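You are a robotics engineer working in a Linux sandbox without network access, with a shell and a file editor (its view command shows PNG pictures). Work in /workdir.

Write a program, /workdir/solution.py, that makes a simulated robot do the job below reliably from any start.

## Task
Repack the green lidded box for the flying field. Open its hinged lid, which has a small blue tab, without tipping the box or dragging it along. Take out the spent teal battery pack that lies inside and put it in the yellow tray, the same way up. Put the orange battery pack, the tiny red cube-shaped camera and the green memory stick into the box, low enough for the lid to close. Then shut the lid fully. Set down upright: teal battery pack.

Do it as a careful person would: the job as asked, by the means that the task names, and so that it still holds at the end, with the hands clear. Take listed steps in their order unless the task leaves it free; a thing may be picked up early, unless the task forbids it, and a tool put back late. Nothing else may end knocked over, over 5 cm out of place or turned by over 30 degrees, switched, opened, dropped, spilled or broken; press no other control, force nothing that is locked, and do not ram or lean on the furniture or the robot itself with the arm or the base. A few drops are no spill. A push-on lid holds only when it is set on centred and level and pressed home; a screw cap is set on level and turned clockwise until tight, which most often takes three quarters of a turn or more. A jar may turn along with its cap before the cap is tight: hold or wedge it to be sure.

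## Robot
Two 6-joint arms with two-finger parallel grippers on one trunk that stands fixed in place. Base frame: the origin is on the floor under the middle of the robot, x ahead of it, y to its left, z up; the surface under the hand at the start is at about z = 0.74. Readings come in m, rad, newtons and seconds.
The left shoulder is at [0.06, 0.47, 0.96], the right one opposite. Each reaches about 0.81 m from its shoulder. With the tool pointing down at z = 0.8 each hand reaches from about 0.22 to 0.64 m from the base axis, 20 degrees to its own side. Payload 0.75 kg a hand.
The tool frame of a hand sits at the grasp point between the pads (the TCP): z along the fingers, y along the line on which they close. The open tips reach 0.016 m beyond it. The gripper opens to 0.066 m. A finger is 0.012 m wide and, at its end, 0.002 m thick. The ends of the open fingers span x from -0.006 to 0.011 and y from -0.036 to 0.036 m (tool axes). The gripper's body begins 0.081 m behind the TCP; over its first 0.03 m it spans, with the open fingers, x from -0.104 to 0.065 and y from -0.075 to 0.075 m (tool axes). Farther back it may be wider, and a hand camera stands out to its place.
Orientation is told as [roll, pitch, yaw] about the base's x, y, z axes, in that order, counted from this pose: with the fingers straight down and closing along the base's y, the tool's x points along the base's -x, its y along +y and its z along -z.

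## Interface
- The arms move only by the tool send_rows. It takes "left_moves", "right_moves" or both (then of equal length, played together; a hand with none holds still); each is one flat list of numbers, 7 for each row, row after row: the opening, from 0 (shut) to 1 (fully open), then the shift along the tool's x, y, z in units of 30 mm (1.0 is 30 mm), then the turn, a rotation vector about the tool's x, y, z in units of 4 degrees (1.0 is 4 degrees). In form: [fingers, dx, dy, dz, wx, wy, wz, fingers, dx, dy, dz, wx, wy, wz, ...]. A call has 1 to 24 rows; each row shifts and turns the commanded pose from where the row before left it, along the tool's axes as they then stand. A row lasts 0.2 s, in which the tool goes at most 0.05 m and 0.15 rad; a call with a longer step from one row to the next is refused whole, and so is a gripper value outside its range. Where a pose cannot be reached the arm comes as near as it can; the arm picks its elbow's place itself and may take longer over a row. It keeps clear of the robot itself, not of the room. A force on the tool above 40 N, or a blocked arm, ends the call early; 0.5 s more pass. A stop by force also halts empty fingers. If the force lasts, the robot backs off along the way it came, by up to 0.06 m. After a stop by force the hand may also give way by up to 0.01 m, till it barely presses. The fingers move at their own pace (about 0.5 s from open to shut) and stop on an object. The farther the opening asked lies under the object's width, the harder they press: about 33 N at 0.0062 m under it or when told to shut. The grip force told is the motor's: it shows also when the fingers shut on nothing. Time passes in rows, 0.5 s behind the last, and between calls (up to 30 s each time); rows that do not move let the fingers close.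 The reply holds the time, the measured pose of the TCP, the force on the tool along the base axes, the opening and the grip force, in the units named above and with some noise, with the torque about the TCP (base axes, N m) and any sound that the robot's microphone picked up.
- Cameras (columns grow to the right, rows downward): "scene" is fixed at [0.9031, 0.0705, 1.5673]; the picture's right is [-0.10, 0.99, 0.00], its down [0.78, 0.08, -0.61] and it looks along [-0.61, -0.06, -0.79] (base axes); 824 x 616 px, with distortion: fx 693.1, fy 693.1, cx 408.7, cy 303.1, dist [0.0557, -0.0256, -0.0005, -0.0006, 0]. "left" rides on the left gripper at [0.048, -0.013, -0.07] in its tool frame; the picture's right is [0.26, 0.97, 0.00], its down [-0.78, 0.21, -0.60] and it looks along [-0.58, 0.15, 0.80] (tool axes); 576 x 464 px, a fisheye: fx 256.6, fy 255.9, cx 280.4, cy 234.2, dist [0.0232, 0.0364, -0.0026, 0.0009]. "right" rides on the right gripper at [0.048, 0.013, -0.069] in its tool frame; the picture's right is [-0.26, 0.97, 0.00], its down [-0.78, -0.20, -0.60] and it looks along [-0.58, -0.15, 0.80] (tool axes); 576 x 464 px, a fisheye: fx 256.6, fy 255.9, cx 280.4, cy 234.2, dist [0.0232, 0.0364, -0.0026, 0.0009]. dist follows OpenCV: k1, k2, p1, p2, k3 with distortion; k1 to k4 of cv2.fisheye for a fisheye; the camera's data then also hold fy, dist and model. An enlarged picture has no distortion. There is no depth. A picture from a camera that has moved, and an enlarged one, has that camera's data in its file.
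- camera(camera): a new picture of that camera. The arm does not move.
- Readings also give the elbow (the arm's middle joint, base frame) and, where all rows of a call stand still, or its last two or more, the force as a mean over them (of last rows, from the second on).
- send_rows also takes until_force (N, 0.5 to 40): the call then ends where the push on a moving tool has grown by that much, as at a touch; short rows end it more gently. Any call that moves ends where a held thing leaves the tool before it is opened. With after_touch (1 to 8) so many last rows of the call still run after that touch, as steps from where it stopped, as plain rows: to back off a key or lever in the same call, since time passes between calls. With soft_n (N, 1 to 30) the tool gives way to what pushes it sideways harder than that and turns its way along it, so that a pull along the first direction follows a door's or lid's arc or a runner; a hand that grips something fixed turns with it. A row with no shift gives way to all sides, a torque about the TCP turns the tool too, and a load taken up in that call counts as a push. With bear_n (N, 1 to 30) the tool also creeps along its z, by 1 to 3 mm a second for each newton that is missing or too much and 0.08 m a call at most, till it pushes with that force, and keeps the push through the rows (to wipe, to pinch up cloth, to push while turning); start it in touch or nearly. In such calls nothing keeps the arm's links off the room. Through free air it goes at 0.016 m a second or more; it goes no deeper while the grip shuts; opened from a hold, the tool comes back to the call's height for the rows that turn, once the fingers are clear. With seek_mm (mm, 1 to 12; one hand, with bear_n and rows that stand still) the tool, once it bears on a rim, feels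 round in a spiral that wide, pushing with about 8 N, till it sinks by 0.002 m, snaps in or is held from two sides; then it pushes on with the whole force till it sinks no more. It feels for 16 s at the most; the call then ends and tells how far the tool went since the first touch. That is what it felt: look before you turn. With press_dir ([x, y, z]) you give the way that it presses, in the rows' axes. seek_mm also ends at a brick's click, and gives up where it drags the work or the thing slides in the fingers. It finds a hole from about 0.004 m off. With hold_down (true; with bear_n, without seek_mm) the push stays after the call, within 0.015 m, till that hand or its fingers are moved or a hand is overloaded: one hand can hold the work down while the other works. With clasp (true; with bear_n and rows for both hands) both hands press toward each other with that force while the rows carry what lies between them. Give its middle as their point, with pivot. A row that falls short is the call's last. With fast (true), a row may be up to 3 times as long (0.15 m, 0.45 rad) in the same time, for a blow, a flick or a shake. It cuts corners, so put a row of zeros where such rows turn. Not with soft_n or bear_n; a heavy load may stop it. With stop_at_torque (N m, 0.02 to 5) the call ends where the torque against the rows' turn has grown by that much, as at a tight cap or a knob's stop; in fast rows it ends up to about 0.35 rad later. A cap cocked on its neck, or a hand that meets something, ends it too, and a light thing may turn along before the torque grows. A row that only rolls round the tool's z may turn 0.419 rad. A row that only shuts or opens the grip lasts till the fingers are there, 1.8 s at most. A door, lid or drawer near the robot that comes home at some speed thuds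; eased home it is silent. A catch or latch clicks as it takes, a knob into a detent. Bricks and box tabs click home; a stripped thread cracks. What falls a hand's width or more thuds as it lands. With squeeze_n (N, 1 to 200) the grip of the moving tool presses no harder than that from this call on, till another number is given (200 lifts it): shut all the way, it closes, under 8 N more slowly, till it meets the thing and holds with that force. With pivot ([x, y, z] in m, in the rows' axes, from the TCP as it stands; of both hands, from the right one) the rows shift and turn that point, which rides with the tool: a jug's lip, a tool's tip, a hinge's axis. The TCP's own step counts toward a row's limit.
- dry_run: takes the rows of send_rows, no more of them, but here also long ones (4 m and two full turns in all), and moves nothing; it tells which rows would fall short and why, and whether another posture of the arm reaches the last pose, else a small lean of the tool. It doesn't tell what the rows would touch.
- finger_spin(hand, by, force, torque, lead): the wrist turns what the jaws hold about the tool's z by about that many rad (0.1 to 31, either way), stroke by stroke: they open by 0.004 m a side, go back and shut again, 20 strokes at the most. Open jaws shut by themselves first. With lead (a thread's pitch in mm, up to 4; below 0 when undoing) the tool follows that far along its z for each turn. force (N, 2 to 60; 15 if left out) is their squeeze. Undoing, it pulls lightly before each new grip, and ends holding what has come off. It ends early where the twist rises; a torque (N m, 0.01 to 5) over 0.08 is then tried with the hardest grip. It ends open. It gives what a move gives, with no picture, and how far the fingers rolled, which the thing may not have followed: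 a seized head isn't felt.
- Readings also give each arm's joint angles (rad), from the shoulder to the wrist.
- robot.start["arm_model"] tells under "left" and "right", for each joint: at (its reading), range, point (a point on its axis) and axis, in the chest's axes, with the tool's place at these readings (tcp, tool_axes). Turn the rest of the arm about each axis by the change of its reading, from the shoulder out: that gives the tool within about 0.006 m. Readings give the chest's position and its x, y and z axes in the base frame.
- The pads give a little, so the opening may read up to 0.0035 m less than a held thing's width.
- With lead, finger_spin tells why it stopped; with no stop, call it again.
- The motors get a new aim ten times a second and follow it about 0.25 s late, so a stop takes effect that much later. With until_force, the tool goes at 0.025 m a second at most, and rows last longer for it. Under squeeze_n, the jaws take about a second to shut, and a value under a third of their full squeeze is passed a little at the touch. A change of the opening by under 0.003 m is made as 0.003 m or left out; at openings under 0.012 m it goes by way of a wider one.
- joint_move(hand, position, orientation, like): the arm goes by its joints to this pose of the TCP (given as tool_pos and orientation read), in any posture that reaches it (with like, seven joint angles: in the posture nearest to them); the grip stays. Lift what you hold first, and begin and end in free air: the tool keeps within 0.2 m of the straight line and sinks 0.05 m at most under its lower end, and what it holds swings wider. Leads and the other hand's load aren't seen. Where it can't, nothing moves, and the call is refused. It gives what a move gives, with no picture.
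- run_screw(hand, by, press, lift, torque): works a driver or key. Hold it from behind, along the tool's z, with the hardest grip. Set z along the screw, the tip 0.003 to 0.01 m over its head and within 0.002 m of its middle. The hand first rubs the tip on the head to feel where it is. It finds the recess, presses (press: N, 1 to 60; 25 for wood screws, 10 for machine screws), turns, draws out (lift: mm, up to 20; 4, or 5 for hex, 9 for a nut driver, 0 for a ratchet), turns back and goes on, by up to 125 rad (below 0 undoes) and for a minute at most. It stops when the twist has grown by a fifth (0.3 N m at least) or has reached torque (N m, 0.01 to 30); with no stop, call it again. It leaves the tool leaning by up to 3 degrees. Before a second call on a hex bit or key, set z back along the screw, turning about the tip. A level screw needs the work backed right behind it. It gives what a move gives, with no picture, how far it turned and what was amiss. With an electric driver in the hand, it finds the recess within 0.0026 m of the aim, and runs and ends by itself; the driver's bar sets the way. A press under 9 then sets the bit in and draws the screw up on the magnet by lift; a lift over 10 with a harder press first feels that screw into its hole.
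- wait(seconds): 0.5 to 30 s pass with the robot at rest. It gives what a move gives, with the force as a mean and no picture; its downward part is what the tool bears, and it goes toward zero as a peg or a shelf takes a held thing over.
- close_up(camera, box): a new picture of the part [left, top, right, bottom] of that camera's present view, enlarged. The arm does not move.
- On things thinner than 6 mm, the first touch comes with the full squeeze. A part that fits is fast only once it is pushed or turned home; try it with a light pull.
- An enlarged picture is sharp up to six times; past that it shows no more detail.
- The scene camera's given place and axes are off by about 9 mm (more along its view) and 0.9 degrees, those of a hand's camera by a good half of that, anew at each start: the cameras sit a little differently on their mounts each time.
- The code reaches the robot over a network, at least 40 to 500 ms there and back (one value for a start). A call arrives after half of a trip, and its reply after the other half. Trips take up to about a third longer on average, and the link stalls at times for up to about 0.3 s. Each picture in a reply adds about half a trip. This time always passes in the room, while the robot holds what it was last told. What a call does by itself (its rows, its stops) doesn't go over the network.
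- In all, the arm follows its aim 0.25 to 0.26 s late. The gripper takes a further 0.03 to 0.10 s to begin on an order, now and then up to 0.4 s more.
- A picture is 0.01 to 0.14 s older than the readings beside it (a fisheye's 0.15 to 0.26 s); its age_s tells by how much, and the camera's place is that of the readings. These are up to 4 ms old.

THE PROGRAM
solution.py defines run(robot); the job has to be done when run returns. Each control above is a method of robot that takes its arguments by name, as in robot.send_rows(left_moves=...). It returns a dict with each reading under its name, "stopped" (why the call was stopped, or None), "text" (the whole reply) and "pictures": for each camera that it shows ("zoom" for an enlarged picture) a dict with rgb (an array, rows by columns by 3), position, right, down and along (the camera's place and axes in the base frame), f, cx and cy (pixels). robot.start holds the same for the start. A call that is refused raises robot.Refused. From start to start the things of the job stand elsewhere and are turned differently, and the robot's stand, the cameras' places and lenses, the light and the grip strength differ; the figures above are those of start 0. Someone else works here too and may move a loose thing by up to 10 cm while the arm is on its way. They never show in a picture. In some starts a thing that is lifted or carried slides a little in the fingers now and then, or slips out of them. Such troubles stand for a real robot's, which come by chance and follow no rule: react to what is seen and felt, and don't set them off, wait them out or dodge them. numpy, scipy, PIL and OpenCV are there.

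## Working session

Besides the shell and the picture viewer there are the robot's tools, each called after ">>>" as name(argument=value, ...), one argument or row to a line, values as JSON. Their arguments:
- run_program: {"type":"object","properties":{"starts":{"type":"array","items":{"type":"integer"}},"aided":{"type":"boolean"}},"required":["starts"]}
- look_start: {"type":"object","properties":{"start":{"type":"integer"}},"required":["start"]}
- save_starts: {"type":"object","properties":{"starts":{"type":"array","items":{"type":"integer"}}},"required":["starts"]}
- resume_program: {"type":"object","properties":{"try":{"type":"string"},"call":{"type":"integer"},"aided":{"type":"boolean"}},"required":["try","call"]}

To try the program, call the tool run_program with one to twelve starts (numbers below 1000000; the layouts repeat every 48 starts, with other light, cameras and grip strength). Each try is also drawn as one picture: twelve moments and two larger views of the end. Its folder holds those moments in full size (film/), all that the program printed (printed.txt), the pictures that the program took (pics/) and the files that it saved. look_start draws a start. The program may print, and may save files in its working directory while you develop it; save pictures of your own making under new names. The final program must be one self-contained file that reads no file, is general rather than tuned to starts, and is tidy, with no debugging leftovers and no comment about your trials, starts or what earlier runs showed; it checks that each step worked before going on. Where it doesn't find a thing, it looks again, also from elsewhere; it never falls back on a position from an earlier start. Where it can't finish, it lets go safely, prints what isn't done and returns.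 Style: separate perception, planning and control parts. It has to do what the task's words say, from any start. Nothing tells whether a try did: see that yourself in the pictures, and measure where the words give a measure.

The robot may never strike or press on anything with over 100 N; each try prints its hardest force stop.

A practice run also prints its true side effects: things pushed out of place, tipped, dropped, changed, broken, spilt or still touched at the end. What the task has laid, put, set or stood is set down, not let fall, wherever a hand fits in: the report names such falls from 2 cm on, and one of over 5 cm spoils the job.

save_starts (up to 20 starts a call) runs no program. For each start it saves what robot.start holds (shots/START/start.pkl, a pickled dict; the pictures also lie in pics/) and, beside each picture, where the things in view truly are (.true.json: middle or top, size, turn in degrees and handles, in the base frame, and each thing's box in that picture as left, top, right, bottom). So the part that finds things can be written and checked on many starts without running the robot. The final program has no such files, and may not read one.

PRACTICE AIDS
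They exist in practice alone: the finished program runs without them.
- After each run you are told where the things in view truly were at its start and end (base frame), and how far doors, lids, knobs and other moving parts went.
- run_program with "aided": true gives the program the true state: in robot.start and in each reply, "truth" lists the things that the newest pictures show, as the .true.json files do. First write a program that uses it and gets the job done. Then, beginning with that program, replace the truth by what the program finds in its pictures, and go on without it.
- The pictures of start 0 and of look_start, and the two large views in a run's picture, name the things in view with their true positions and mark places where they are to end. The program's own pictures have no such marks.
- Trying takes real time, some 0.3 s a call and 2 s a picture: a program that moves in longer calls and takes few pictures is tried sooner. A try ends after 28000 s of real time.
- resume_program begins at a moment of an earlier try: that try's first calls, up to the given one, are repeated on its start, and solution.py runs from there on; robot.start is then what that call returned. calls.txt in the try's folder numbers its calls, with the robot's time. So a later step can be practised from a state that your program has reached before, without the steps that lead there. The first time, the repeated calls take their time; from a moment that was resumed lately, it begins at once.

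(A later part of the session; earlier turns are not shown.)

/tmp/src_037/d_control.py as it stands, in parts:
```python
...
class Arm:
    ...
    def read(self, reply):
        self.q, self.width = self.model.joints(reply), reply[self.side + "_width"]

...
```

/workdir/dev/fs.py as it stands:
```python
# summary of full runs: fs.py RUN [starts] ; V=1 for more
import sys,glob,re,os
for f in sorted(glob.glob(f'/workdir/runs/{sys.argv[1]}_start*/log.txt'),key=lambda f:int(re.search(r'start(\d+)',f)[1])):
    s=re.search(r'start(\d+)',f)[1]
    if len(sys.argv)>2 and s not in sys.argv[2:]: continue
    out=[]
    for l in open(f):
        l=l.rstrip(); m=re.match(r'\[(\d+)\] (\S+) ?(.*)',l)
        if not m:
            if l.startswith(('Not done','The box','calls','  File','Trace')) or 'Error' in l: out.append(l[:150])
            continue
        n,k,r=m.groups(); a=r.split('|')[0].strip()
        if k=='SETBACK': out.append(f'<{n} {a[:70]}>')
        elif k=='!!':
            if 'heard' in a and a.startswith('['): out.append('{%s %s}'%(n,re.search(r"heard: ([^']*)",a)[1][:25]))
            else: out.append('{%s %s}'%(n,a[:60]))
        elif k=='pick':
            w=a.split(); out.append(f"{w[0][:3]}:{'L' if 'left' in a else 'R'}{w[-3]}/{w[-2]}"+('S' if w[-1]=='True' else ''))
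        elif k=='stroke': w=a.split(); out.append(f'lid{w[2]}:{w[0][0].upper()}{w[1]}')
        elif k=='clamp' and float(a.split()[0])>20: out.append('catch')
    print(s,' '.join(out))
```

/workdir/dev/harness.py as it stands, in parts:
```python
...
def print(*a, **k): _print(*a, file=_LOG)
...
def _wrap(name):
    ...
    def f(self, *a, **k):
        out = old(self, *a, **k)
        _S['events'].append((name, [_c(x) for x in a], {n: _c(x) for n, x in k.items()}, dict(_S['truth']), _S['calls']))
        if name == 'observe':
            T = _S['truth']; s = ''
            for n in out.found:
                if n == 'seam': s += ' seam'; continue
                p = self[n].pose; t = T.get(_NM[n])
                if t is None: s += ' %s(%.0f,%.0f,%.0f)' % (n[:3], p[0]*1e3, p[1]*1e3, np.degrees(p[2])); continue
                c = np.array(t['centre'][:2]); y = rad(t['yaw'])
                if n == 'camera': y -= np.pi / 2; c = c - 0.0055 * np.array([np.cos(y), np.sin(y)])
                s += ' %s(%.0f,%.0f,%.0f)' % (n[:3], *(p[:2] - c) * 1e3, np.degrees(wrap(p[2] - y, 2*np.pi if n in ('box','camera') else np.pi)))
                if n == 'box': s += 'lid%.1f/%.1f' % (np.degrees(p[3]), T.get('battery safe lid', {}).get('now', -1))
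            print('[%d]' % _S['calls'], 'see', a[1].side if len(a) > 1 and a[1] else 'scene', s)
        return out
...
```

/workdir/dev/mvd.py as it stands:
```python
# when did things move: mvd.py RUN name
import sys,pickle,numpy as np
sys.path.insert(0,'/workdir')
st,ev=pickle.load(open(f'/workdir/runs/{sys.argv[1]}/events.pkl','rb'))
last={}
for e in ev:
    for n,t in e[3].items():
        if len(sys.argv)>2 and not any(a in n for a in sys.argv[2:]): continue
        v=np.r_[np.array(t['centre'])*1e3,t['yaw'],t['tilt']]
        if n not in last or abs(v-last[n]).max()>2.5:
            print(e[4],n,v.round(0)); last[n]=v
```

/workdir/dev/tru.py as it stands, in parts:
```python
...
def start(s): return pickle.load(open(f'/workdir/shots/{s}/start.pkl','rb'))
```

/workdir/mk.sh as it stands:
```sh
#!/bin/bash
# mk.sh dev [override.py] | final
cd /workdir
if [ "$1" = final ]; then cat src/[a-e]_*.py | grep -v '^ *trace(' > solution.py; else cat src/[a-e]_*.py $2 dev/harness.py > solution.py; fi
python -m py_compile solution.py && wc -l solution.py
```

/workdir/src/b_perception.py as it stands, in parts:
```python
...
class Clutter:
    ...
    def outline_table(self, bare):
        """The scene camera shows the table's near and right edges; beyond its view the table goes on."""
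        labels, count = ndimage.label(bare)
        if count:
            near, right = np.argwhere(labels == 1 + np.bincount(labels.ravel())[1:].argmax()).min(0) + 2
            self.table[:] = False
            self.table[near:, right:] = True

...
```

View /workdir/v/a.png

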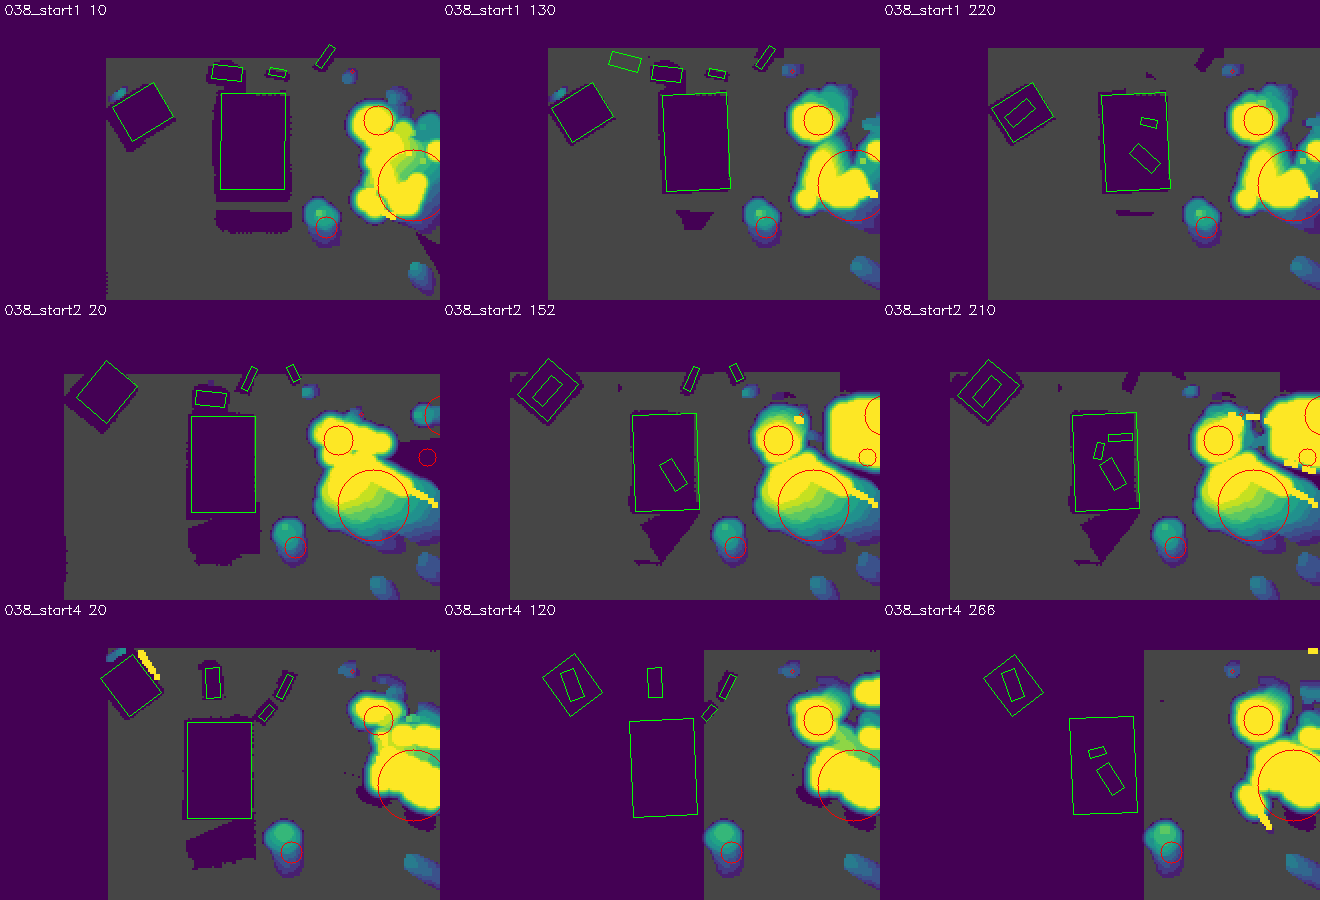

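```bash
cd /workdir && python - <<'E'
p='src/b_perception.py'; s=open(p).read()
s=s.replace('''            self.table[:] = False
''','')
open(p,'w').write(s)
E
cat dev/tpl.py | head -50; ./mk.sh dev
```

```text
from load import *
def truthworld(s):
    st=start(s); T={t['name']:t for t in allthings(s)}; M={k:ArmModel(st,k) for k in('left','right')}; w=World(list(M.values()))
    try: w.clutter=pickle.load(open(f'/tmp/cl{s}.pkl','rb'))
    except Exception:
        w.observe(st['pictures']['scene'])
        for k,m in M.items(): w.observe(st['pictures'][k],m,m.joints(st),st[k+'_width'])
        w.clutter.bounds=[]; pickle.dump(w.clutter,open(f'/tmp/cl{s}.pkl','wb'))
    M={k:ArmModel(st,k) for k in('left','right')}
    th={}
    for n,t in NAMES.items():
        y=rad(T[t]['yaw']); c=np.array(T[t]['centre'][:2])
        if n=='camera': y-=np.pi/2; c=c-0.0055*np.array([np.cos(y),np.sin(y)])
        th[n]=Placed(SHAPES[n],[*c,y,0])
    return M,th,w.clutter
if __name__=='__main__':
  for s in [int(a) for a in sys.argv[1:]] or range(48):
    M,th,cl=truthworld(s); t0=time.time()
    th['teal pack']=Placed(SHAPES['teal pack'],[*th['box'].pose[:2],0,0],TABLE_Z+BOX_FLOOR)
    ob=Obstacles(th,cl,{m:rest_joints(m) for m in M.values()}); out=[]
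    def spf(n): return (lambda m:spots_in_tray(th['tray'])) if n=='teal pack' else (lambda m:spots_in_box(th['box'],n,{'orange pack':2,'camera':1,'stick':0}[n],[k.kin.shoulder for k in M.values()]))
    def do(t,n):
        global ob
        g=t.grasp; path,pc=placings(ob,g,t.spots)[0]; ob=ob.changed(**{n:g.thing(path[0],t.spots.floor)})
        return '%s%.0f+%.0f p%d l%d s%d y%d'%(g.model.side[0],g.cost,pc,*g.choice[1:4],g.choice[5])
    for n in('orange pack','camera','stick'):
        later=ob.with_lid(LID_OPEN); c=min([g.cost for m in M.values() for g in grasps(later,n,m)],default=99)
        if c>6:
            now=[g for m in M.values() for g in grasps(ob,n,m)]
            if now and min(g.cost for g in now)<c-3:
                t=staged_transfer(ob,later.changed(**{'teal pack':None}),now,M.values(),spf(n)); out.append('PRE '+n[:2]+' %.0f '%c+(do(t,n) if t.grasp else 'NONE'))
    ob=ob.with_lid(LID_OPEN)
    for n in('teal pack','orange pack','camera','stick'):
        o=n[:2]
        for k in range(3):
            t=best_transfer(ob,n,M.values(),spf(n))
            if t.grasp is None: o+=' NONE'+''.join(' %s%d'%(k[0],len(grasps(ob,n,m))) for k,m in M.items()); break
            o+=' '+do(t,n)
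            if not t.staged: break
            o+=' >'
        out.append(o)
    print(s,'%.0fs'%(time.time()-t0),' | '.join(out),flush=True)
2119 solution.py
```

>>> run_program(
  starts=[7,8,9,10,11,12,13,14,15,16,17,18],
  aided=true,
)

```text
start 7: the program ran to its end; ended at 463 s after 232 calls; force stops 0; side effects: none; picture: runs/039_start7/film.png
truly, at the start (base frame, m): battery safe lid middle [0.498, -0.001, 0.813], turned to -0.0 degrees (shut 0.0, open 115.0); yellow reject tray middle [0.423, -0.228, 0.75], turned -54.0 degrees; battery pack middle [0.281, -0.141, 0.759], turned -59.0 degrees; battery safe middle [0.498, 0.0, 0.775], turned 0.0 degrees; mini camera middle [0.337, 0.248, 0.749], turned 16.0 degrees; memory stick middle [0.298, 0.109, 0.744], turned -56.0 degrees; capacitor middle [0.279, 0.332, 0.751], turned 45.0 degrees; paper cup middle [0.401, 0.395, 0.786], turned 133.0 degrees
truly, at the end (base frame, m): battery safe lid middle [0.492, 0.007, 0.813], turned to -0.0 degrees (shut 0.0, open 115.0); battery pack middle [0.431, -0.223, 0.766], turned -57.0 degrees; yellow reject tray middle [0.424, -0.228, 0.75], turned -54.0 degrees; battery pack middle [0.535, 0.028, 0.763], turned -150.0 degrees; battery safe middle [0.492, 0.008, 0.775], turned 3.0 degrees; mini camera middle [0.445, -0.03, 0.753], turned -87.0 degrees; paper cup middle [0.401, 0.395, 0.786], turned 133.0 degrees; capacitor middle [0.279, 0.332, 0.751], turned 45.0 degrees; half-built quadcopter middle [0.563, 0.484, 0.758], turned 63.0 degrees; power lead middle [0.34, 0.662, 0.744], turned -82.0 degrees
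truly, parts that move: battery safe lid turns from 0 (shut) to 115 (open) degrees: -0 at the start, -0 to 105.5 on the way, -0 at the end

start 8: the program ran to its end; ended at 489 s after 223 calls; force stops 0; side effects: none; picture: runs/039_start8/film.png
truly, at the start (base frame, m): battery safe lid middle [0.543, -0.051, 0.813], turned to -0.0 degrees (shut 0.0, open 115.0); yellow reject tray middle [0.495, -0.272, 0.75], turned -108.0 degrees; battery pack middle [0.336, -0.097, 0.759], turned -51.0 degrees; battery safe middle [0.543, -0.05, 0.775], turned 0.0 degrees; mini camera middle [0.325, 0.044, 0.749], turned -21.0 degrees; memory stick middle [0.251, 0.02, 0.744], turned -55.0 degrees; capacitor middle [0.279, 0.282, 0.751], turned 45.0 degrees; paper cup middle [0.401, 0.345, 0.786], turned 133.0 degrees
truly, at the end (base frame, m): battery safe lid middle [0.537, -0.044, 0.813], turned to -0.0 degrees (shut 0.0, open 115.0); battery pack middle [0.495, -0.271, 0.766], turned 73.0 degrees; yellow reject tray middle [0.495, -0.272, 0.75], turned -108.0 degrees; battery pack middle [0.578, -0.022, 0.763], turned -145.0 degrees; battery safe middle [0.537, -0.043, 0.775], turned 4.0 degrees; mini camera middle [0.503, -0.012, 0.753], turned -27.0 degrees; memory stick middle [0.503, -0.062, 0.748], turned -177.0 degrees; paper cup middle [0.401, 0.345, 0.786], turned 133.0 degrees; capacitor middle [0.337, 0.403, 0.751], turned 96.0 degrees; capacitor middle [0.279, 0.282, 0.751], turned 45.0 degrees; half-built quadcopter middle [0.563, 0.434, 0.758], turned 63.0 degrees; speed controller middle [0.444, 0.568, 0.743], turned 31.0 degrees; power lead middle [0.339, 0.612, 0.744], turned -82.0 degrees
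truly, parts that move: battery safe lid turns from 0 (shut) to 115 (open) degrees: -0 at the start, -0 to 105.2 on the way, -0 at the end

start 9: the program ran to its end; ended at 470 s after 238 calls; force stops 0; side effects: none; picture: runs/039_start9/film.png
truly, at the start (base frame, m): battery safe lid middle [0.46, 0.08, 0.813], turned to -0.0 degrees (shut 0.0, open 115.0); yellow reject tray middle [0.32, -0.148, 0.75], turned 86.0 degrees; battery pack middle [0.303, 0.034, 0.759], turned 87.0 degrees; battery safe middle [0.46, 0.081, 0.775], turned 0.0 degrees; mini camera middle [0.306, 0.213, 0.749], turned -132.0 degrees; memory stick middle [0.263, 0.259, 0.744], turned -85.0 degrees; capacitor middle [0.279, 0.332, 0.751], turned 45.0 degrees; paper cup middle [0.401, 0.395, 0.786], turned 133.0 degrees
truly, at the end (base frame, m): battery safe lid middle [0.455, 0.085, 0.813], turned to -0.0 degrees (shut 0.0, open 115.0); battery pack middle [0.334, -0.137, 0.766], turned -93.0 degrees; yellow reject tray middle [0.321, -0.15, 0.75], turned 86.0 degrees; battery pack middle [0.516, 0.109, 0.763], turned 48.0 degrees; battery safe middle [0.455, 0.086, 0.775], turned 3.0 degrees; mini camera middle [0.449, 0.126, 0.753], turned -117.0 degrees; memory stick middle [0.375, 0.083, 0.748], turned -177.0 degrees; paper cup middle [0.401, 0.395, 0.786], turned 133.0 degrees; capacitor middle [0.279, 0.332, 0.751], turned 45.0 degrees; half-built quadcopter middle [0.563, 0.484, 0.758], turned 63.0 degrees; speed controller middle [0.444, 0.618, 0.743], turned 31.0 degrees; power lead middle [0.34, 0.662, 0.744], turned -82.0 degrees
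truly, parts that move: battery safe lid turns from 0 (shut) to 115 (open) degrees: -0 at the start, -0 to 107.5 on the way, -0 at the end

start 10: the program ran to its end; ended at 531 s after 272 calls; force stops 0; side effects: none; picture: runs/039_start10/film.png
truly, at the start (base frame, m): battery safe lid middle [0.562, -0.051, 0.813], turned to -0.0 degrees (shut 0.0, open 115.0); yellow reject tray middle [0.402, -0.248, 0.75], turned 88.0 degrees; battery pack middle [0.315, -0.07, 0.759], turned 20.0 degrees; battery safe middle [0.562, -0.05, 0.775], turned 0.0 degrees; mini camera middle [0.296, 0.207, 0.749], turned -93.0 degrees; memory stick middle [0.316, -0.125, 0.744], turned 172.0 degrees; capacitor middle [0.279, 0.282, 0.751], turned 45.0 degrees; paper cup middle [0.401, 0.345, 0.786], turned 133.0 degrees
truly, at the end (base frame, m): battery safe lid middle [0.559, -0.045, 0.813], turned to -0.0 degrees (shut 0.0, open 115.0); battery pack middle [0.414, -0.251, 0.766], turned 84.0 degrees; yellow reject tray middle [0.404, -0.246, 0.75], turned 89.0 degrees; battery pack middle [0.586, -0.026, 0.763], turned 33.0 degrees; battery safe middle [0.559, -0.044, 0.775], turned 3.0 degrees; mini camera middle [0.475, -0.062, 0.753], turned -93.0 degrees; paper cup middle [0.401, 0.345, 0.786], turned 133.0 degrees; capacitor middle [0.337, 0.403, 0.751], turned 96.0 degrees; capacitor middle [0.279, 0.282, 0.751], turned 45.0 degrees; half-built quadcopter middle [0.563, 0.434, 0.758], turned 63.0 degrees
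truly, parts that move: battery safe lid turns from 0 (shut) to 115 (open) degrees: -0 at the start, -0 to 105 on the way, -0 at the end

start 11: the program ran to its end; ended at 668 s after 310 calls; force stops 0; side effects: none; picture: runs/039_start11/film.png
truly, at the start (base frame, m): battery safe lid middle [0.54, -0.051, 0.813], turned to -0.0 degrees (shut 0.0, open 115.0); yellow reject tray middle [0.433, -0.236, 0.75], turned 125.0 degrees; battery pack middle [0.272, -0.127, 0.759], turned -138.0 degrees; battery safe middle [0.54, -0.05, 0.775], turned 0.0 degrees; mini camera middle [0.298, 0.08, 0.749], turned -102.0 degrees; memory stick middle [0.326, 0.001, 0.744], turned 7.0 degrees; capacitor middle [0.279, 0.282, 0.751], turned 45.0 degrees; paper cup middle [0.401, 0.345, 0.786], turned 133.0 degrees
truly, at the end (base frame, m): battery safe lid middle [0.536, -0.049, 0.813], turned to -0.0 degrees (shut 0.0, open 115.0); battery pack middle [0.436, -0.231, 0.766], turned -73.0 degrees; yellow reject tray middle [0.434, -0.236, 0.75], turned 125.0 degrees; battery pack middle [0.588, -0.025, 0.763], turned 38.0 degrees; battery safe middle [0.536, -0.049, 0.775], turned 4.0 degrees; mini camera middle [0.456, -0.054, 0.753], turned -85.0 degrees; memory stick middle [0.538, -0.03, 0.748], turned 34.0 degrees; paper cup middle [0.401, 0.345, 0.786], turned 133.0 degrees; capacitor middle [0.279, 0.282, 0.751], turned 45.0 degrees; half-built quadcopter middle [0.563, 0.434, 0.758], turned 63.0 degrees
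truly, parts that move: battery safe lid turns from 0 (shut) to 115 (open) degrees: -0 at the start, -0 to 105.2 on the way, -0 at the end

start 12: the program ran to its end; ended at 614 s after 258 calls; force stops 0; side effects: none; picture: runs/039_start12/film.png
truly, at the start (base frame, m): battery safe lid middle [0.51, -0.02, 0.813], turned to -0.0 degrees (shut 0.0, open 115.0); yellow reject tray middle [0.31, -0.193, 0.75], turned 111.0 degrees; battery pack middle [0.299, -0.052, 0.759], turned 145.0 degrees; battery safe middle [0.51, -0.019, 0.775], turned 0.0 degrees; mini camera middle [0.416, 0.1, 0.749], turned 16.0 degrees; memory stick middle [0.328, 0.112, 0.744], turned -123.0 degrees; capacitor middle [0.329, 0.282, 0.751], turned 45.0 degrees; paper cup middle [0.451, 0.345, 0.786], turned 133.0 degrees; capacitor middle [0.387, 0.403, 0.751], turned 96.0 degrees
truly, at the end (base frame, m): battery safe lid middle [0.506, -0.012, 0.813], turned to -0.0 degrees (shut 0.0, open 115.0); battery pack middle [0.312, -0.191, 0.766], turned -71.0 degrees; yellow reject tray middle [0.31, -0.192, 0.75], turned 111.0 degrees; battery pack middle [0.549, 0.006, 0.763], turned -148.0 degrees; battery safe middle [0.506, -0.011, 0.775], turned 2.0 degrees; mini camera middle [0.483, -0.051, 0.753], turned 76.0 degrees; paper cup middle [0.451, 0.345, 0.786], turned 133.0 degrees; capacitor middle [0.387, 0.403, 0.751], turned 96.0 degrees; capacitor middle [0.329, 0.282, 0.751], turned 45.0 degrees; half-built quadcopter middle [0.613, 0.434, 0.758], turned 63.0 degrees
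truly, parts that move: battery safe lid turns from 0 (shut) to 115 (open) degrees: -0 at the start, -0 to 105.2 on the way, -0 at the end

start 13: the program ran to its end; ended at 544 s after 247 calls; force stops 0; side effects: none; picture: runs/039_start13/film.png
truly, at the start (base frame, m): battery safe lid middle [0.51, -0.049, 0.813], turned to -0.0 degrees (shut 0.0, open 115.0); yellow reject tray middle [0.463, -0.291, 0.75], turned 93.0 degrees; battery pack middle [0.319, -0.105, 0.759], turned -105.0 degrees; battery safe middle [0.51, -0.048, 0.775], turned 0.0 degrees; mini camera middle [0.34, 0.08, 0.749], turned -8.0 degrees; memory stick middle [0.345, -0.017, 0.744], turned -24.0 degrees; capacitor middle [0.329, 0.232, 0.751], turned 45.0 degrees; paper cup middle [0.451, 0.295, 0.786], turned 133.0 degrees; capacitor middle [0.387, 0.353, 0.751], turned 96.0 degrees
truly, at the end (base frame, m): battery safe lid middle [0.506, -0.04, 0.813], turned to -0.0 degrees (shut 0.0, open 115.0); battery pack middle [0.464, -0.289, 0.766], turned -102.0 degrees; yellow reject tray middle [0.463, -0.291, 0.75], turned 93.0 degrees; battery pack middle [0.563, -0.022, 0.763], turned -154.0 degrees; battery safe middle [0.506, -0.039, 0.775], turned 3.0 degrees; mini camera middle [0.509, -0.078, 0.753], turned -88.0 degrees; memory stick middle [0.494, -0.022, 0.748], turned 47.0 degrees; paper cup middle [0.451, 0.295, 0.786], turned 133.0 degrees; capacitor middle [0.329, 0.232, 0.751], turned 45.0 degrees; half-built quadcopter middle [0.613, 0.384, 0.758], turned 63.0 degrees
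truly, parts that move: battery safe lid turns from 0 (shut) to 115 (open) degrees: -0 at the start, -0 to 105.1 on the way, -0 at the end

start 14: the program ran to its end; ended at 566 s after 243 calls; force stops 0; side effects: none; picture: runs/039_start14/film.png
truly, at the start (base frame, m): battery safe lid middle [0.46, -0.02, 0.813], turned to -0.0 degrees (shut 0.0, open 115.0); yellow reject tray middle [0.339, -0.214, 0.75], turned -156.0 degrees; battery pack middle [0.263, -0.045, 0.759], turned 159.0 degrees; battery safe middle [0.46, -0.019, 0.775], turned 0.0 degrees; mini camera middle [0.33, 0.101, 0.749], turned 11.0 degrees; memory stick middle [0.236, 0.062, 0.744], turned -106.0 degrees; capacitor middle [0.279, 0.282, 0.751], turned 45.0 degrees; paper cup middle [0.401, 0.345, 0.786], turned 133.0 degrees
truly, at the end (base frame, m): battery safe lid middle [0.456, -0.009, 0.813], turned to -0.0 degrees (shut 0.0, open 115.0); battery pack middle [0.339, -0.215, 0.766], turned -10.0 degrees; yellow reject tray middle [0.341, -0.213, 0.75], turned -156.0 degrees; battery pack middle [0.513, 0.009, 0.763], turned 79.0 degrees; battery safe middle [0.456, -0.008, 0.775], turned 2.0 degrees; mini camera middle [0.432, -0.045, 0.753], turned 77.0 degrees; paper cup middle [0.401, 0.345, 0.786], turned 133.0 degrees; capacitor middle [0.337, 0.403, 0.751], turned 96.0 degrees; capacitor middle [0.279, 0.282, 0.751], turned 45.0 degrees; half-built quadcopter middle [0.563, 0.434, 0.758], turned 63.0 degrees
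truly, parts that move: battery safe lid turns from 0 (shut) to 115 (open) degrees: -0 at the start, -0 to 105.6 on the way, -0 at the end

start 15: the program ran to its end; ended at 560 s after 284 calls; force stops 0; side effects: none; picture: runs/039_start15/film.png
truly, at the start (base frame, m): battery safe lid middle [0.428, -0.051, 0.813], turned to -0.0 degrees (shut 0.0, open 115.0); yellow reject tray middle [0.347, -0.251, 0.75], turned 129.0 degrees; battery pack middle [0.24, -0.114, 0.759], turned -114.0 degrees; battery safe middle [0.428, -0.05, 0.775], turned 0.0 degrees; mini camera middle [0.359, 0.087, 0.749], turned -179.0 degrees; memory stick middle [0.266, 0.038, 0.744], turned 19.0 degrees; capacitor middle [0.279, 0.282, 0.751], turned 45.0 degrees; paper cup middle [0.401, 0.345, 0.786], turned 133.0 degrees
truly, at the end (base frame, m): battery safe lid middle [0.424, -0.044, 0.813], turned to -0.0 degrees (shut 0.0, open 115.0); battery pack middle [0.344, -0.249, 0.766], turned -57.0 degrees; yellow reject tray middle [0.347, -0.251, 0.75], turned 129.0 degrees; battery pack middle [0.365, -0.025, 0.763], turned 108.0 degrees; battery safe middle [0.424, -0.043, 0.775], turned 3.0 degrees; mini camera middle [0.463, -0.058, 0.753], turned 83.0 degrees; paper cup middle [0.401, 0.345, 0.786], turned 133.0 degrees; capacitor middle [0.337, 0.403, 0.751], turned 96.0 degrees; capacitor middle [0.279, 0.282, 0.751], turned 45.0 degrees; half-built quadcopter middle [0.563, 0.434, 0.758], turned 63.0 degrees; power lead middle [0.34, 0.612, 0.744], turned -82.0 degrees
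truly, parts that move: battery safe lid turns from 0 (shut) to 115 (open) degrees: -0 at the start, -0 to 104.4 on the way, -0 at the end

start 16: the program ran to its end; ended at 561 s after 233 calls; force stops 0; side effects: none; picture: runs/039_start16/film.png
truly, at the start (base frame, m): battery safe lid middle [0.577, -0.051, 0.813], turned to -0.0 degrees (shut 0.0, open 115.0); yellow reject tray middle [0.522, -0.268, 0.75], turned -141.0 degrees; battery pack middle [0.36, -0.212, 0.759], turned 22.0 degrees; battery safe middle [0.577, -0.05, 0.775], turned 0.0 degrees; mini camera middle [0.341, 0.061, 0.749], turned -53.0 degrees; memory stick middle [0.299, -0.094, 0.744], turned 172.0 degrees; capacitor middle [0.279, 0.282, 0.751], turned 45.0 degrees; paper cup middle [0.401, 0.345, 0.786], turned 133.0 degrees
truly, at the end (base frame, m): battery safe lid middle [0.574, -0.043, 0.813], turned to -0.0 degrees (shut 0.0, open 115.0); battery pack middle [0.525, -0.268, 0.766], turned 53.0 degrees; yellow reject tray middle [0.521, -0.269, 0.75], turned -141.0 degrees; battery pack middle [0.593, -0.021, 0.763], turned -142.0 degrees; battery safe middle [0.574, -0.042, 0.775], turned 4.0 degrees; memory stick middle [0.513, -0.003, 0.748], turned 78.0 degrees; paper cup middle [0.401, 0.345, 0.786], turned 133.0 degrees; capacitor middle [0.279, 0.282, 0.751], turned 45.0 degrees; half-built quadcopter middle [0.563, 0.434, 0.758], turned 63.0 degrees; speed controller middle [0.444, 0.568, 0.743], turned 31.0 degrees; power lead middle [0.339, 0.612, 0.744], turned -82.0 degrees
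truly, parts that move: battery safe lid turns from 0 (shut) to 115 (open) degrees: -0 at the start, -0 to 105.2 on the way, -0 at the end

start 17: the program ran to its end; ended at 495 s after 260 calls; force stops 0; side effects: none; picture: runs/039_start17/film.png
truly, at the start (base frame, m): battery safe lid middle [0.606, -0.051, 0.813], turned to -0.0 degrees (shut 0.0, open 115.0); yellow reject tray middle [0.325, -0.197, 0.75], turned -101.0 degrees; battery pack middle [0.482, -0.185, 0.759], turned -74.0 degrees; battery safe middle [0.606, -0.05, 0.775], turned 0.0 degrees; mini camera middle [0.326, -0.02, 0.749], turned -72.0 degrees; memory stick middle [0.41, 0.048, 0.744], turned -144.0 degrees; power lead middle [0.339, 0.612, 0.744], turned -82.0 degrees; speed controller middle [0.444, 0.568, 0.743], turned 31.0 degrees; power lead middle [0.584, 0.65, 0.744], turned -26.0 degrees; capacitor middle [0.337, 0.403, 0.751], turned 96.0 degrees; paper cup middle [0.401, 0.345, 0.786], turned 133.0 degrees
truly, at the end (base frame, m): battery safe lid middle [0.604, -0.046, 0.813], turned to -0.0 degrees (shut 0.0, open 115.0); battery pack middle [0.326, -0.198, 0.766], turned -104.0 degrees; yellow reject tray middle [0.325, -0.197, 0.75], turned -101.0 degrees; battery safe middle [0.604, -0.045, 0.775], turned 3.0 degrees; paper cup middle [0.401, 0.345, 0.786], turned 133.0 degrees; capacitor middle [0.337, 0.403, 0.751], turned 96.0 degrees; capacitor middle [0.279, 0.282, 0.751], turned 45.0 degrees; half-built quadcopter middle [0.563, 0.434, 0.758], turned 63.0 degrees; speed controller middle [0.444, 0.568, 0.743], turned 31.0 degrees; power lead middle [0.339, 0.612, 0.744], turned -82.0 degrees
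truly, parts that move: battery safe lid turns from 0 (shut) to 115 (open) degrees: -0 at the start, -0 to 107 on the way, -0 at the end

start 18: the program ran to its end; ended at 744 s after 332 calls; force stops 0; side effects: none; picture: runs/039_start18/film.png
truly, at the start (base frame, m): battery safe lid middle [0.51, 0.093, 0.813], turned to -0.0 degrees (shut 0.0, open 115.0); yellow reject tray middle [0.458, -0.152, 0.75], turned -17.0 degrees; battery pack middle [0.293, -0.02, 0.759], turned -113.0 degrees; battery safe middle [0.51, 0.094, 0.775], turned 0.0 degrees; mini camera middle [0.4, 0.297, 0.749], turned 89.0 degrees; memory stick middle [0.387, 0.218, 0.744], turned 82.0 degrees; capacitor middle [0.329, 0.332, 0.751], turned 45.0 degrees; paper cup middle [0.451, 0.395, 0.786], turned 133.0 degrees; capacitor middle [0.387, 0.453, 0.751], turned 96.0 degrees
truly, at the end (base frame, m): battery safe lid middle [0.506, 0.105, 0.813], turned to -0.0 degrees (shut 0.0, open 115.0); battery pack middle [0.46, -0.154, 0.766], turned 163.0 degrees; yellow reject tray middle [0.458, -0.152, 0.75], turned -17.0 degrees; battery pack middle [0.564, 0.09, 0.763], turned -12.0 degrees; battery safe middle [0.506, 0.106, 0.775], turned 3.0 degrees; mini camera middle [0.465, 0.142, 0.753], turned 123.0 degrees; memory stick middle [0.526, 0.146, 0.748], turned 33.0 degrees; paper cup middle [0.451, 0.395, 0.786], turned 133.0 degrees; capacitor middle [0.329, 0.332, 0.751], turned 45.0 degrees; half-built quadcopter middle [0.613, 0.484, 0.758], turned 63.0 degrees; power lead middle [0.39, 0.662, 0.744], turned -82.0 degrees
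truly, parts that move: battery safe lid turns from 0 (shut) to 115 (open) degrees: -0 at the start, -0 to 105.2 on the way, -0 at the end
```

```bash
cd /workdir && python dev/fs.py 039 | cut -c1-1100
```

```text
7 catch lid58:R3.1 lid105:R2.5 tea:R3.0/4.0 ora:R2.8/9.6 cam:L2.0/8.4 sti:R5.3/7.2 <177 the stick does not lie as planned> sti:R30.3/32.3 lid58:L0.6 lid0:L1.8 {223 click} The box is repacked and shut. calls 232 real 670 sim 462.5 box [-6.  8.  0.] y3 t0 lid -0.0
8 catch lid58:R2.9 lid105:R2.0 tea:R2.2/2.9 ora:R1.7/8.2 cam:R0.2/5.6 sti:R0.5/2.1 lid58:L1.0 lid0:L5.1 {214 click} The box is repacked and shut. calls 223 real 715 sim 488.9 box [-6.  7.  0.] y4 t0 lid -0.0
9 catch lid58:R2.6 lid105:R5.2 tea:L4.3/7.6 ora:L13.7/15.4 cam:L3.0/3.9 sti:L0.9/1.2 lid58:L0.5 lid0:L0.9 {227 click} The box is repacked and shut. calls 238 real 707 sim 469.9 box [-5.  5.  0.] y3 t0 lid -0.0
10 catch lid58:R2.4 lid105:R2.1 tea:R2.4/4.0 ora:R1.1/7.9 cam:L0.0/6.3S cam:R0.6/6.1 sti:R0.8/5.9 lid58:L1.1 lid0:L8.6 {261 click} The box is repacked and shut. calls 272 real 778 sim 531.1 box [-3.  7.  0.] y3 t0 lid -0.0
11 catch lid58:R2.9 lid105:R1.5 tea:R1.9/2.4 ora:R1.8/8.1 cam:R2.0/6.6 sti:R0.2/3.2 <198 the stick is not where it was set down> <270 the stick is nowhere to be seen> lid58:L1.0 lid0:R4.7 {300 click} The box is repacked and shut. calls 310 real 919 sim 667.6 box [-4.  3.  0.] y4 t0 lid -0.0
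12 catch lid58:R2.1 lid105:R2.2 tea:R2.3/2.5 ora:R0.7/8.0 cam:L0.9/10.7 sti:R1.2/3.7 <197 the stick is not where it was> sti:R1.0/2.7 lid58:L0.6 lid0:L2.9 {249 click} The box is repacked and shut. calls 258 real 867 sim 613.2 box [-4.  8.  0.] y2 t0 lid -0.0
13 catch lid58:R2.9 lid105:R1.6 tea:R1.0/1.2 ora:R1.8/6.9 <129 the orange pack has been moved> ora:R1.5/6.6 cam:R2.5/6.7 sti:R0.3/1.6 lid58:L0.8 lid0:L3.8 {238 click} The box is repacked and shut. calls 247 real 773 sim 543.0 box [-4. 10.  0.] y3 t0 lid -0.0
14 catch lid58:R2.5 lid105:R1.8 tea:R1.2/1.7 ora:R1.0/8.3 cam:L1.2/6.2 sti:R3.8/4.8 lid58:L0.8 lid0:L2.1 {233 click} The box is repacked and shut. calls 243 real 823 sim 565.0 box [-4. 11.  0.] y2 t0 lid -0.0
15 catch lid58:R2.6 lid105:R1.1 tea:R0.7/0.8 ora:R0.5/6.4 cam:L4.3/11.3S cam:R0.3/2.9 sti:R5.6/7.7 lid58:L0.7 lid0:L1.9 {275 click} The box is repacked and shut. calls 284 real 817 sim 560.0 box [-4.  7.  0.] y3 t0 lid -0.0
16 catch lid58:R5.2 lid105:R2.2 tea:R4.1/4.8 ora:R1.8/10.5 cam:R0.6/6.8 sti:R0.1/8.9 lid58:L1.2 lid0:R8.7 {223 click} The box is repacked and shut. calls 233 real 820 sim 559.8 box [-3.  9.  0.] y4 t0 lid -0.0
17 catch lid58:R4.2 lid105:R2.8 tea:R5.1/5.4 ora:R1.7/12.3 <118 the orange pack is not where it was> ora:R1.0/11.8 cam:R0.4/9.0 sti:R0.6/15.2S sti:R1.7/13.8 lid58:L2.3 lid0:L16.1 {249 click} The box is repacked and shut. calls 260 real 735 sim 494.7 box [-2.  5.  0.] y3 t0 lid -0.0
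18 catch lid58:R6.0 lid105:L4.7 tea:L0.3/2.7S tea:R0.0/0.2 ora:L0.6/2.8 cam:L0.6/2.1 sti:L2.9/4.1 {216 stopped in row 20 (left hand): the held thing left the tool;} <216 the left arm was stopped> sti:L2.8/6.3 lid58:L0.5 lid0:L1.1 {321 click} The box is repacked and shut. calls 332 real 1008 sim 743.5 box [-4. 10.  0.] y3 t0 lid -0.0
```

```bash
cd /workdir && cat > dev/ok.py <<'E'
# true end state: ok.py RUN
import sys,pickle,glob,re,numpy as np
for f in sorted(glob.glob(f'/workdir/runs/{sys.argv[1]}_start*/events.pkl'),key=lambda f:int(re.search(r'start(\d+)',f)[1])):
    st,ev=pickle.load(open(f,'rb')); T=ev[-1][3]; s=re.search(r'start(\d+)',f)[1]
    def loc(n,h):
        a=np.radians(T[h]['yaw']); d=np.array(T[n]['centre'])-T[h]['centre']; return 1e3*np.array([d[0]*np.cos(a)+d[1]*np.sin(a),-d[0]*np.sin(a)+d[1]*np.cos(a),T[n]['centre'][2]-0.74])
    o=[]
    for n,h in (('teal','yellow reject tray'),('orange','battery safe'),('mini camera','battery safe'),('memory stick','battery safe')):
        if n not in T: o.append(n+' ?'); continue
        o.append('%s(%.0f,%.0f,%.0f)'%(n[-6:],*loc(n,h))+('TILT%.0f'%T[n]['tilt'] if T[n]['tilt']>2 else ''))
    tilt=max(e[3]['battery safe']['tilt'] for e in ev if 'battery safe' in e[3])
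    tr=[e[3]['yellow reject tray']['centre'] for e in ev if 'yellow reject tray' in e[3]]
    print(s,*o,'lid',T['battery safe lid']['now'],'boxtilt',tilt,'tray moved %.0f'%(1e3*np.linalg.norm(np.subtract(tr[0],tr[-1]))))
E
python dev/ok.py 039; for s in 13 17; do python dev/mvd.py 039_start$s orange | head -4; done; python dev/mvd.py 039_start12 stick | head -3;  python dev/mvd.py 039_start18 stick;  python dev/mvd.py 039_start11 stick
```

```text
7 teal(0,9,26) orange(44,18,23) camera(-49,-35,13)  stick(-59,13,8) lid -0.0 boxtilt 1 tray moved 1
8 teal(-1,-0,26) orange(42,18,23) camera(-32,33,13)  stick(-35,-17,8) lid -0.0 boxtilt 1 tray moved 0
9 teal(14,-12,26) orange(62,20,23) camera(-4,40,13)  stick(-80,1,8) lid -0.0 boxtilt 1 tray moved 2
10 teal(-5,-10,26) orange(28,17,23) camera(-85,-14,13)  stick(-42,37,8) lid -0.0 boxtilt 1 tray moved 3
11 teal(3,-5,26) orange(54,20,23) camera(-80,1,13)  stick(3,19,8) lid -0.0 boxtilt 1 tray moved 1
12 teal(0,-2,26) orange(44,15,23) camera(-24,-39,13)  stick(-32,31,8) lid -0.0 boxtilt 0 tray moved 1
13 teal(2,-1,26) orange(58,14,23) camera(1,-39,13)  stick(-11,18,8) lid -0.0 boxtilt 0 tray moved 0
14 teal(3,1,26) orange(58,15,23) camera(-25,-36,13)  stick(-82,1,8) lid -0.0 boxtilt 1 tray moved 2
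15 teal(3,1,26) orange(-58,21,23) camera(38,-17,13)  stick(7,40,8) lid -0.0 boxtilt 1 tray moved 0
16 teal(-4,2,26) orange(20,20,23) camera(-48,-18,13)  stick(-58,43,8) lid -0.0 boxtilt 1 tray moved 1
17 teal(1,1,26) orange(15,19,23) camera(-49,-16,13)  stick(-60,42,8) lid -0.0 boxtilt 1 tray moved 0
18 teal(2,-1,26) orange(57,-19,23) camera(-39,38,13)  stick(22,39,8)TILT180 lid -0.0 boxtilt 1 tray moved 0
0 orange [ 319. -105.  759. -105.    0.]
129 orange [ 341. -166.  759. -102.    0.]
140 orange [ 342. -166.  759.  -99.    0.]
146 orange [ 536.  -40.  849. -154.    1.]
0 orange [ 482. -185.  759.  -74.    0.]
118 orange [ 429. -260.  759.  -74.    0.]
138 orange [ 589.  -44.  849. -147.    0.]
146 orange [ 618.  -25.  763. -148.    0.]
0 memory stick [ 328.  112.  744. -123.    0.]
197 memory stick [ 332.   35.  744. -124.    0.]
213 memory stick [ 335.   34.  744. -124.    0.]
0 memory stick [387. 218. 744.  82.   0.]
215 memory stick [388. 216. 744.  93.   0.]
219 memory stick [404. 207. 744.  -2. 180.]
287 memory stick [528. 124. 835.  19. 159.]
292 memory stick [527. 141. 748.  33. 180.]
329 memory stick [526. 146. 748.  33. 180.]
0 memory stick [326.   1. 744.   7.   0.]
185 memory stick [520. -41. 839.  34.  10.]
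192 memory stick [538. -30. 748.  34.   0.]
```

```bash
cd /workdir && cat > dev/lg.sh <<'E'
#!/bin/bash
# lg.sh RUN_startS from to
grep -v "catch\|below\|clamp\|Setback:" /workdir/runs/$1/log.txt | sed 's/| box.*//' | awk -F'[][]' -v a=$2 -v b=$3 '$2>=a && $2<=b' | cut -c1-${4:-130}
E
chmod +x dev/lg.sh; dev/lg.sh 039_start11 180 215; echo; dev/lg.sh 039_start18 214 300; echo; dev/lg.sh 039_start12 190 204; echo; dev/lg.sh 039_start17 112 126; echo; dev/lg.sh 039_start7 170 192
```

```text
[180] shut 16.0 [1.4 2.6 2.2] 
[181] placing 1.7 0.744 
[185] see right  box(0,1,0)lid105.3/105.2
[185] placing 1.7 0.744 
[189] touch [-0.2 -1.4  2.3] 16.0 
[190] touch [1.3 0.1 5.6] 16.0 
[195] see right  box(0,1,0)lid105.3/105.2 ora(1,1,-1)
[198] see right  box(0,1,0)lid105.4/105.2 ora(1,1,-1) cam(-1,1,1)
[198] SETBACK the stick is not where it was set down  
[201] see scene  box(1,2,0)lid105.4/105.2 tra(-0,2,-0) ora(-0,1,0) tea(-2,-2,1) cam(-1,2,1)
[204] see right  box(1,3,0)lid105.4/105.2 tra(0,1,-1) ora(1,-1,-0) cam(-0,1,-1)
[209] see left  box(1,3,0)lid105.4/105.2 tra(-1,1,-1) ora(1,-0,0) tea(-1,-2,0) cam(-1,0,-5)
[214] see right  box(1,2,0)lid105.4/105.2 tra(-1,0,-1) ora(1,-1,0) tea(-0,-1,-0)

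[214] down [0.4 1.1 1.7] 
[215] shut 16.0 [ 0.9 -0.   0.8] 
[216] !! stopped in row 20 (left hand): the held thing left the tool; the commanded pose is now the measured one [] [0. 0. 0.] [ 3
[216] SETBACK the left arm was stopped  
[219] see scene  box(-2,-2,-0)lid105.6/105.1 tra(-3,-2,0) ora(-2,-2,0) tea(-4,-1,-0) cam(-2,-0,-1)
[223] see left  box(-2,-2,-0)lid105.6/105.1 tra(-4,-1,0) ora(-2,-2,-0) tea(-4,-2,-0) cam(-2,-1,-0)
[229] see right  box(-2,-1,-0)lid105.7/105.1 ora(-2,-4,-0) cam(-2,-1,-0)
[232] see right  box(-2,-1,-0)lid105.7/105.1 tra(-4,-2,0) ora(-2,-4,-0) tea(-2,-1,0)
[237] see left  box(-2,-1,0)lid105.7/105.1 tra(-4,-1,0) tea(-3,-2,0)
[242] see right  box(-2,-1,0)lid105.7/105.1 tra(-4,-4,0) ora(-3,-4,0) tea(-3,-2,-0)
[247] see left  tra(-4,-3,-0) tea(-2,-2,-0)
[252] see right  box(-2,-1,0)lid105.7/105.1 tra(-3,-3,-0) ora(-3,-5,1) tea(-2,-2,1) cam(-2,-0,-0)
[257] see left  tra(-4,-2,0) tea(-2,-3,0)
[260] see left  box(-2,-1,0)lid105.7/105.1 tra(-4,-1,0) ora(-3,-2,0) cam(-2,-0,179)
[265] see right  box(-1,-1,0)lid105.7/105.1 tra(-3,-2,1) ora(-3,-3,-0) tea(-1,-2,0) sti(-16,-3,-1) cam(-2,-0,179)
[266] pick stick left [  0. -50.   0.   0.  -0.   0.] 2.8 6.3 False 
[271] see left  sti(-7,-2,-0)
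[278] see left  sti(-7,-2,0)
[279] down [-1.1 -0.6  0.2] 
[280] shut 16.0 [ 0.4 -0.7  0.3] 
[281] placing 3.5 0.744 
[287] see left  box(-1,-1,0)lid105.7/105.1 ora(-1,-1,0) cam(123,-44,-31)
[287] placing 1.8 0.744 
[290] touch [-0.7 -3.9  6.4] 16.0 
[295] see left  box(-1,-1,0)lid105.6/105.2 ora(-1,-1,-0) cam(-1,0,0)
[298] see left  box(-1,-1,0)lid105.7/105.2 ora(-1,-1,0) sti(-7,-4,1) cam(-1,-0,1)

[191] see left  box(-1,2,1)lid105.8/105.1 ora(-2,2,-1) cam(-0,0,2)
[193] pick stick right [180. -30.   0.   0.  -0.   0.] 1.2 3.7 False 
[197] see right  box(-1,3,0)lid105.8/105.1
[197] SETBACK the stick is not where it was  
[200] see scene  box(-1,3,0)lid106.1/105.1 tra(0,1,1) ora(-1,1,-3) tea(-5,-3,3) sti(2,7,2) cam(-1,2,-2)
[200] pick stick right [  0. -30.   0.   0.   0.   0.] 1.0 2.7 False 
[204] see right  box(-1,3,0)lid106.1/105.1 ora(-1,1,-3) sti(1,6,1)

[114] see right  tra(1,-3,-1) ora(1,-6,-0) tea(1,-3,-1) cam(3,-2,-2)
[114] pick orange pack right [  0. -40.   6.   0.   0.   0.] 1.7 12.3 False 
[118] see right  box(4,-5,-1)lid107.9/106.9 tra(1,-4,-0)
[118] SETBACK the orange pack is not where it was  
[121] see scene  box(4,-5,-1)lid107.9/106.9 tra(1,-3,-1) ora(0,-4,-0) tea(0,-3,-1) sti(9,-0,-1) cam(3,-2,-1)
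[121] pick orange pack right [  0. -40.   0.   0.   0.   0.] 1.0 11.8 False 
[124] see right  box(4,-5,-1)lid107.9/106.9 tra(1,-2,-1) ora(-0,-3,-0)

[171] see left  box(3,3,0)lid105.2/105.5 tra(6,0,0) ora(3,3,1) tea(6,-7,2) cam(3,2,2)
[173] pick stick right [  0.  30.   6. -36.   0.   0.] 5.3 7.2 False 
[177] see right  sti(-1,6,0)
[177] SETBACK the stick does not lie as planned  
[177] pick stick right [  0.  30.   6. -36.   0.   0.] 30.3 32.3 False 
[180] see right  sti(-1,6,1)
[187] see right  sti(-1,5,0)
[188] down [-0.   0.2  3.3] 
[189] shut 16.1 [-0.5  1.3  2.3] 
[190] placing 2.0 0.744 
```

```bash
cd /workdir; cat mk.sh; wc -l src/*.py dev/harness.py; ls dev; ls | head -80
```

```text
#!/bin/bash
# mk.sh dev [override.py] | final
cd /workdir
if [ "$1" = final ]; then cat src/[a-e]_*.py | grep -v '^ *trace(' > solution.py; else cat src/[a-e]_*.py $2 dev/harness.py > solution.py; fi
python -m py_compile solution.py && wc -l solution.py
   213 src/a_geometry.py
   678 src/b_perception.py
   534 src/c_planning.py
   132 src/d_control.py
   499 src/e_task.py
    63 dev/harness.py
  2119 total
__pycache__
cal.pkl
cal.py
catch_run.py
chk.py
cl.py
cm.py
cs.py
dbg.py
ex.py
exp.py
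fg.py
fg2.py
fg3.py
fg4.py
fing.py
fitlib.py
fs.py
gap.py
geo.py
harness.py
hyst.py
hyst2.py
hyst3.py
hyst4.py
hyst_run.py
kin.py
kp.py
lg.sh
lib.py
load.py
mkcal.py
mp.py
mv.py
mvd.py
ok.py
old_control.py
old_geometry.py
plan48.py
rp.py
seam.py
seam2.py
seam3.py
seam4.py
seam5.py
st.py
t.py
tarm.py
tc.py
tlid.py
tp.py
tpl.py
tru.py
vf.py
vf2.py
x005.pkl
x_catch.py
x_control.py
__pycache__
dev
mk.sh
mont.py
pics
runs
shots
solution.py
src
start0
summ.py
v
```

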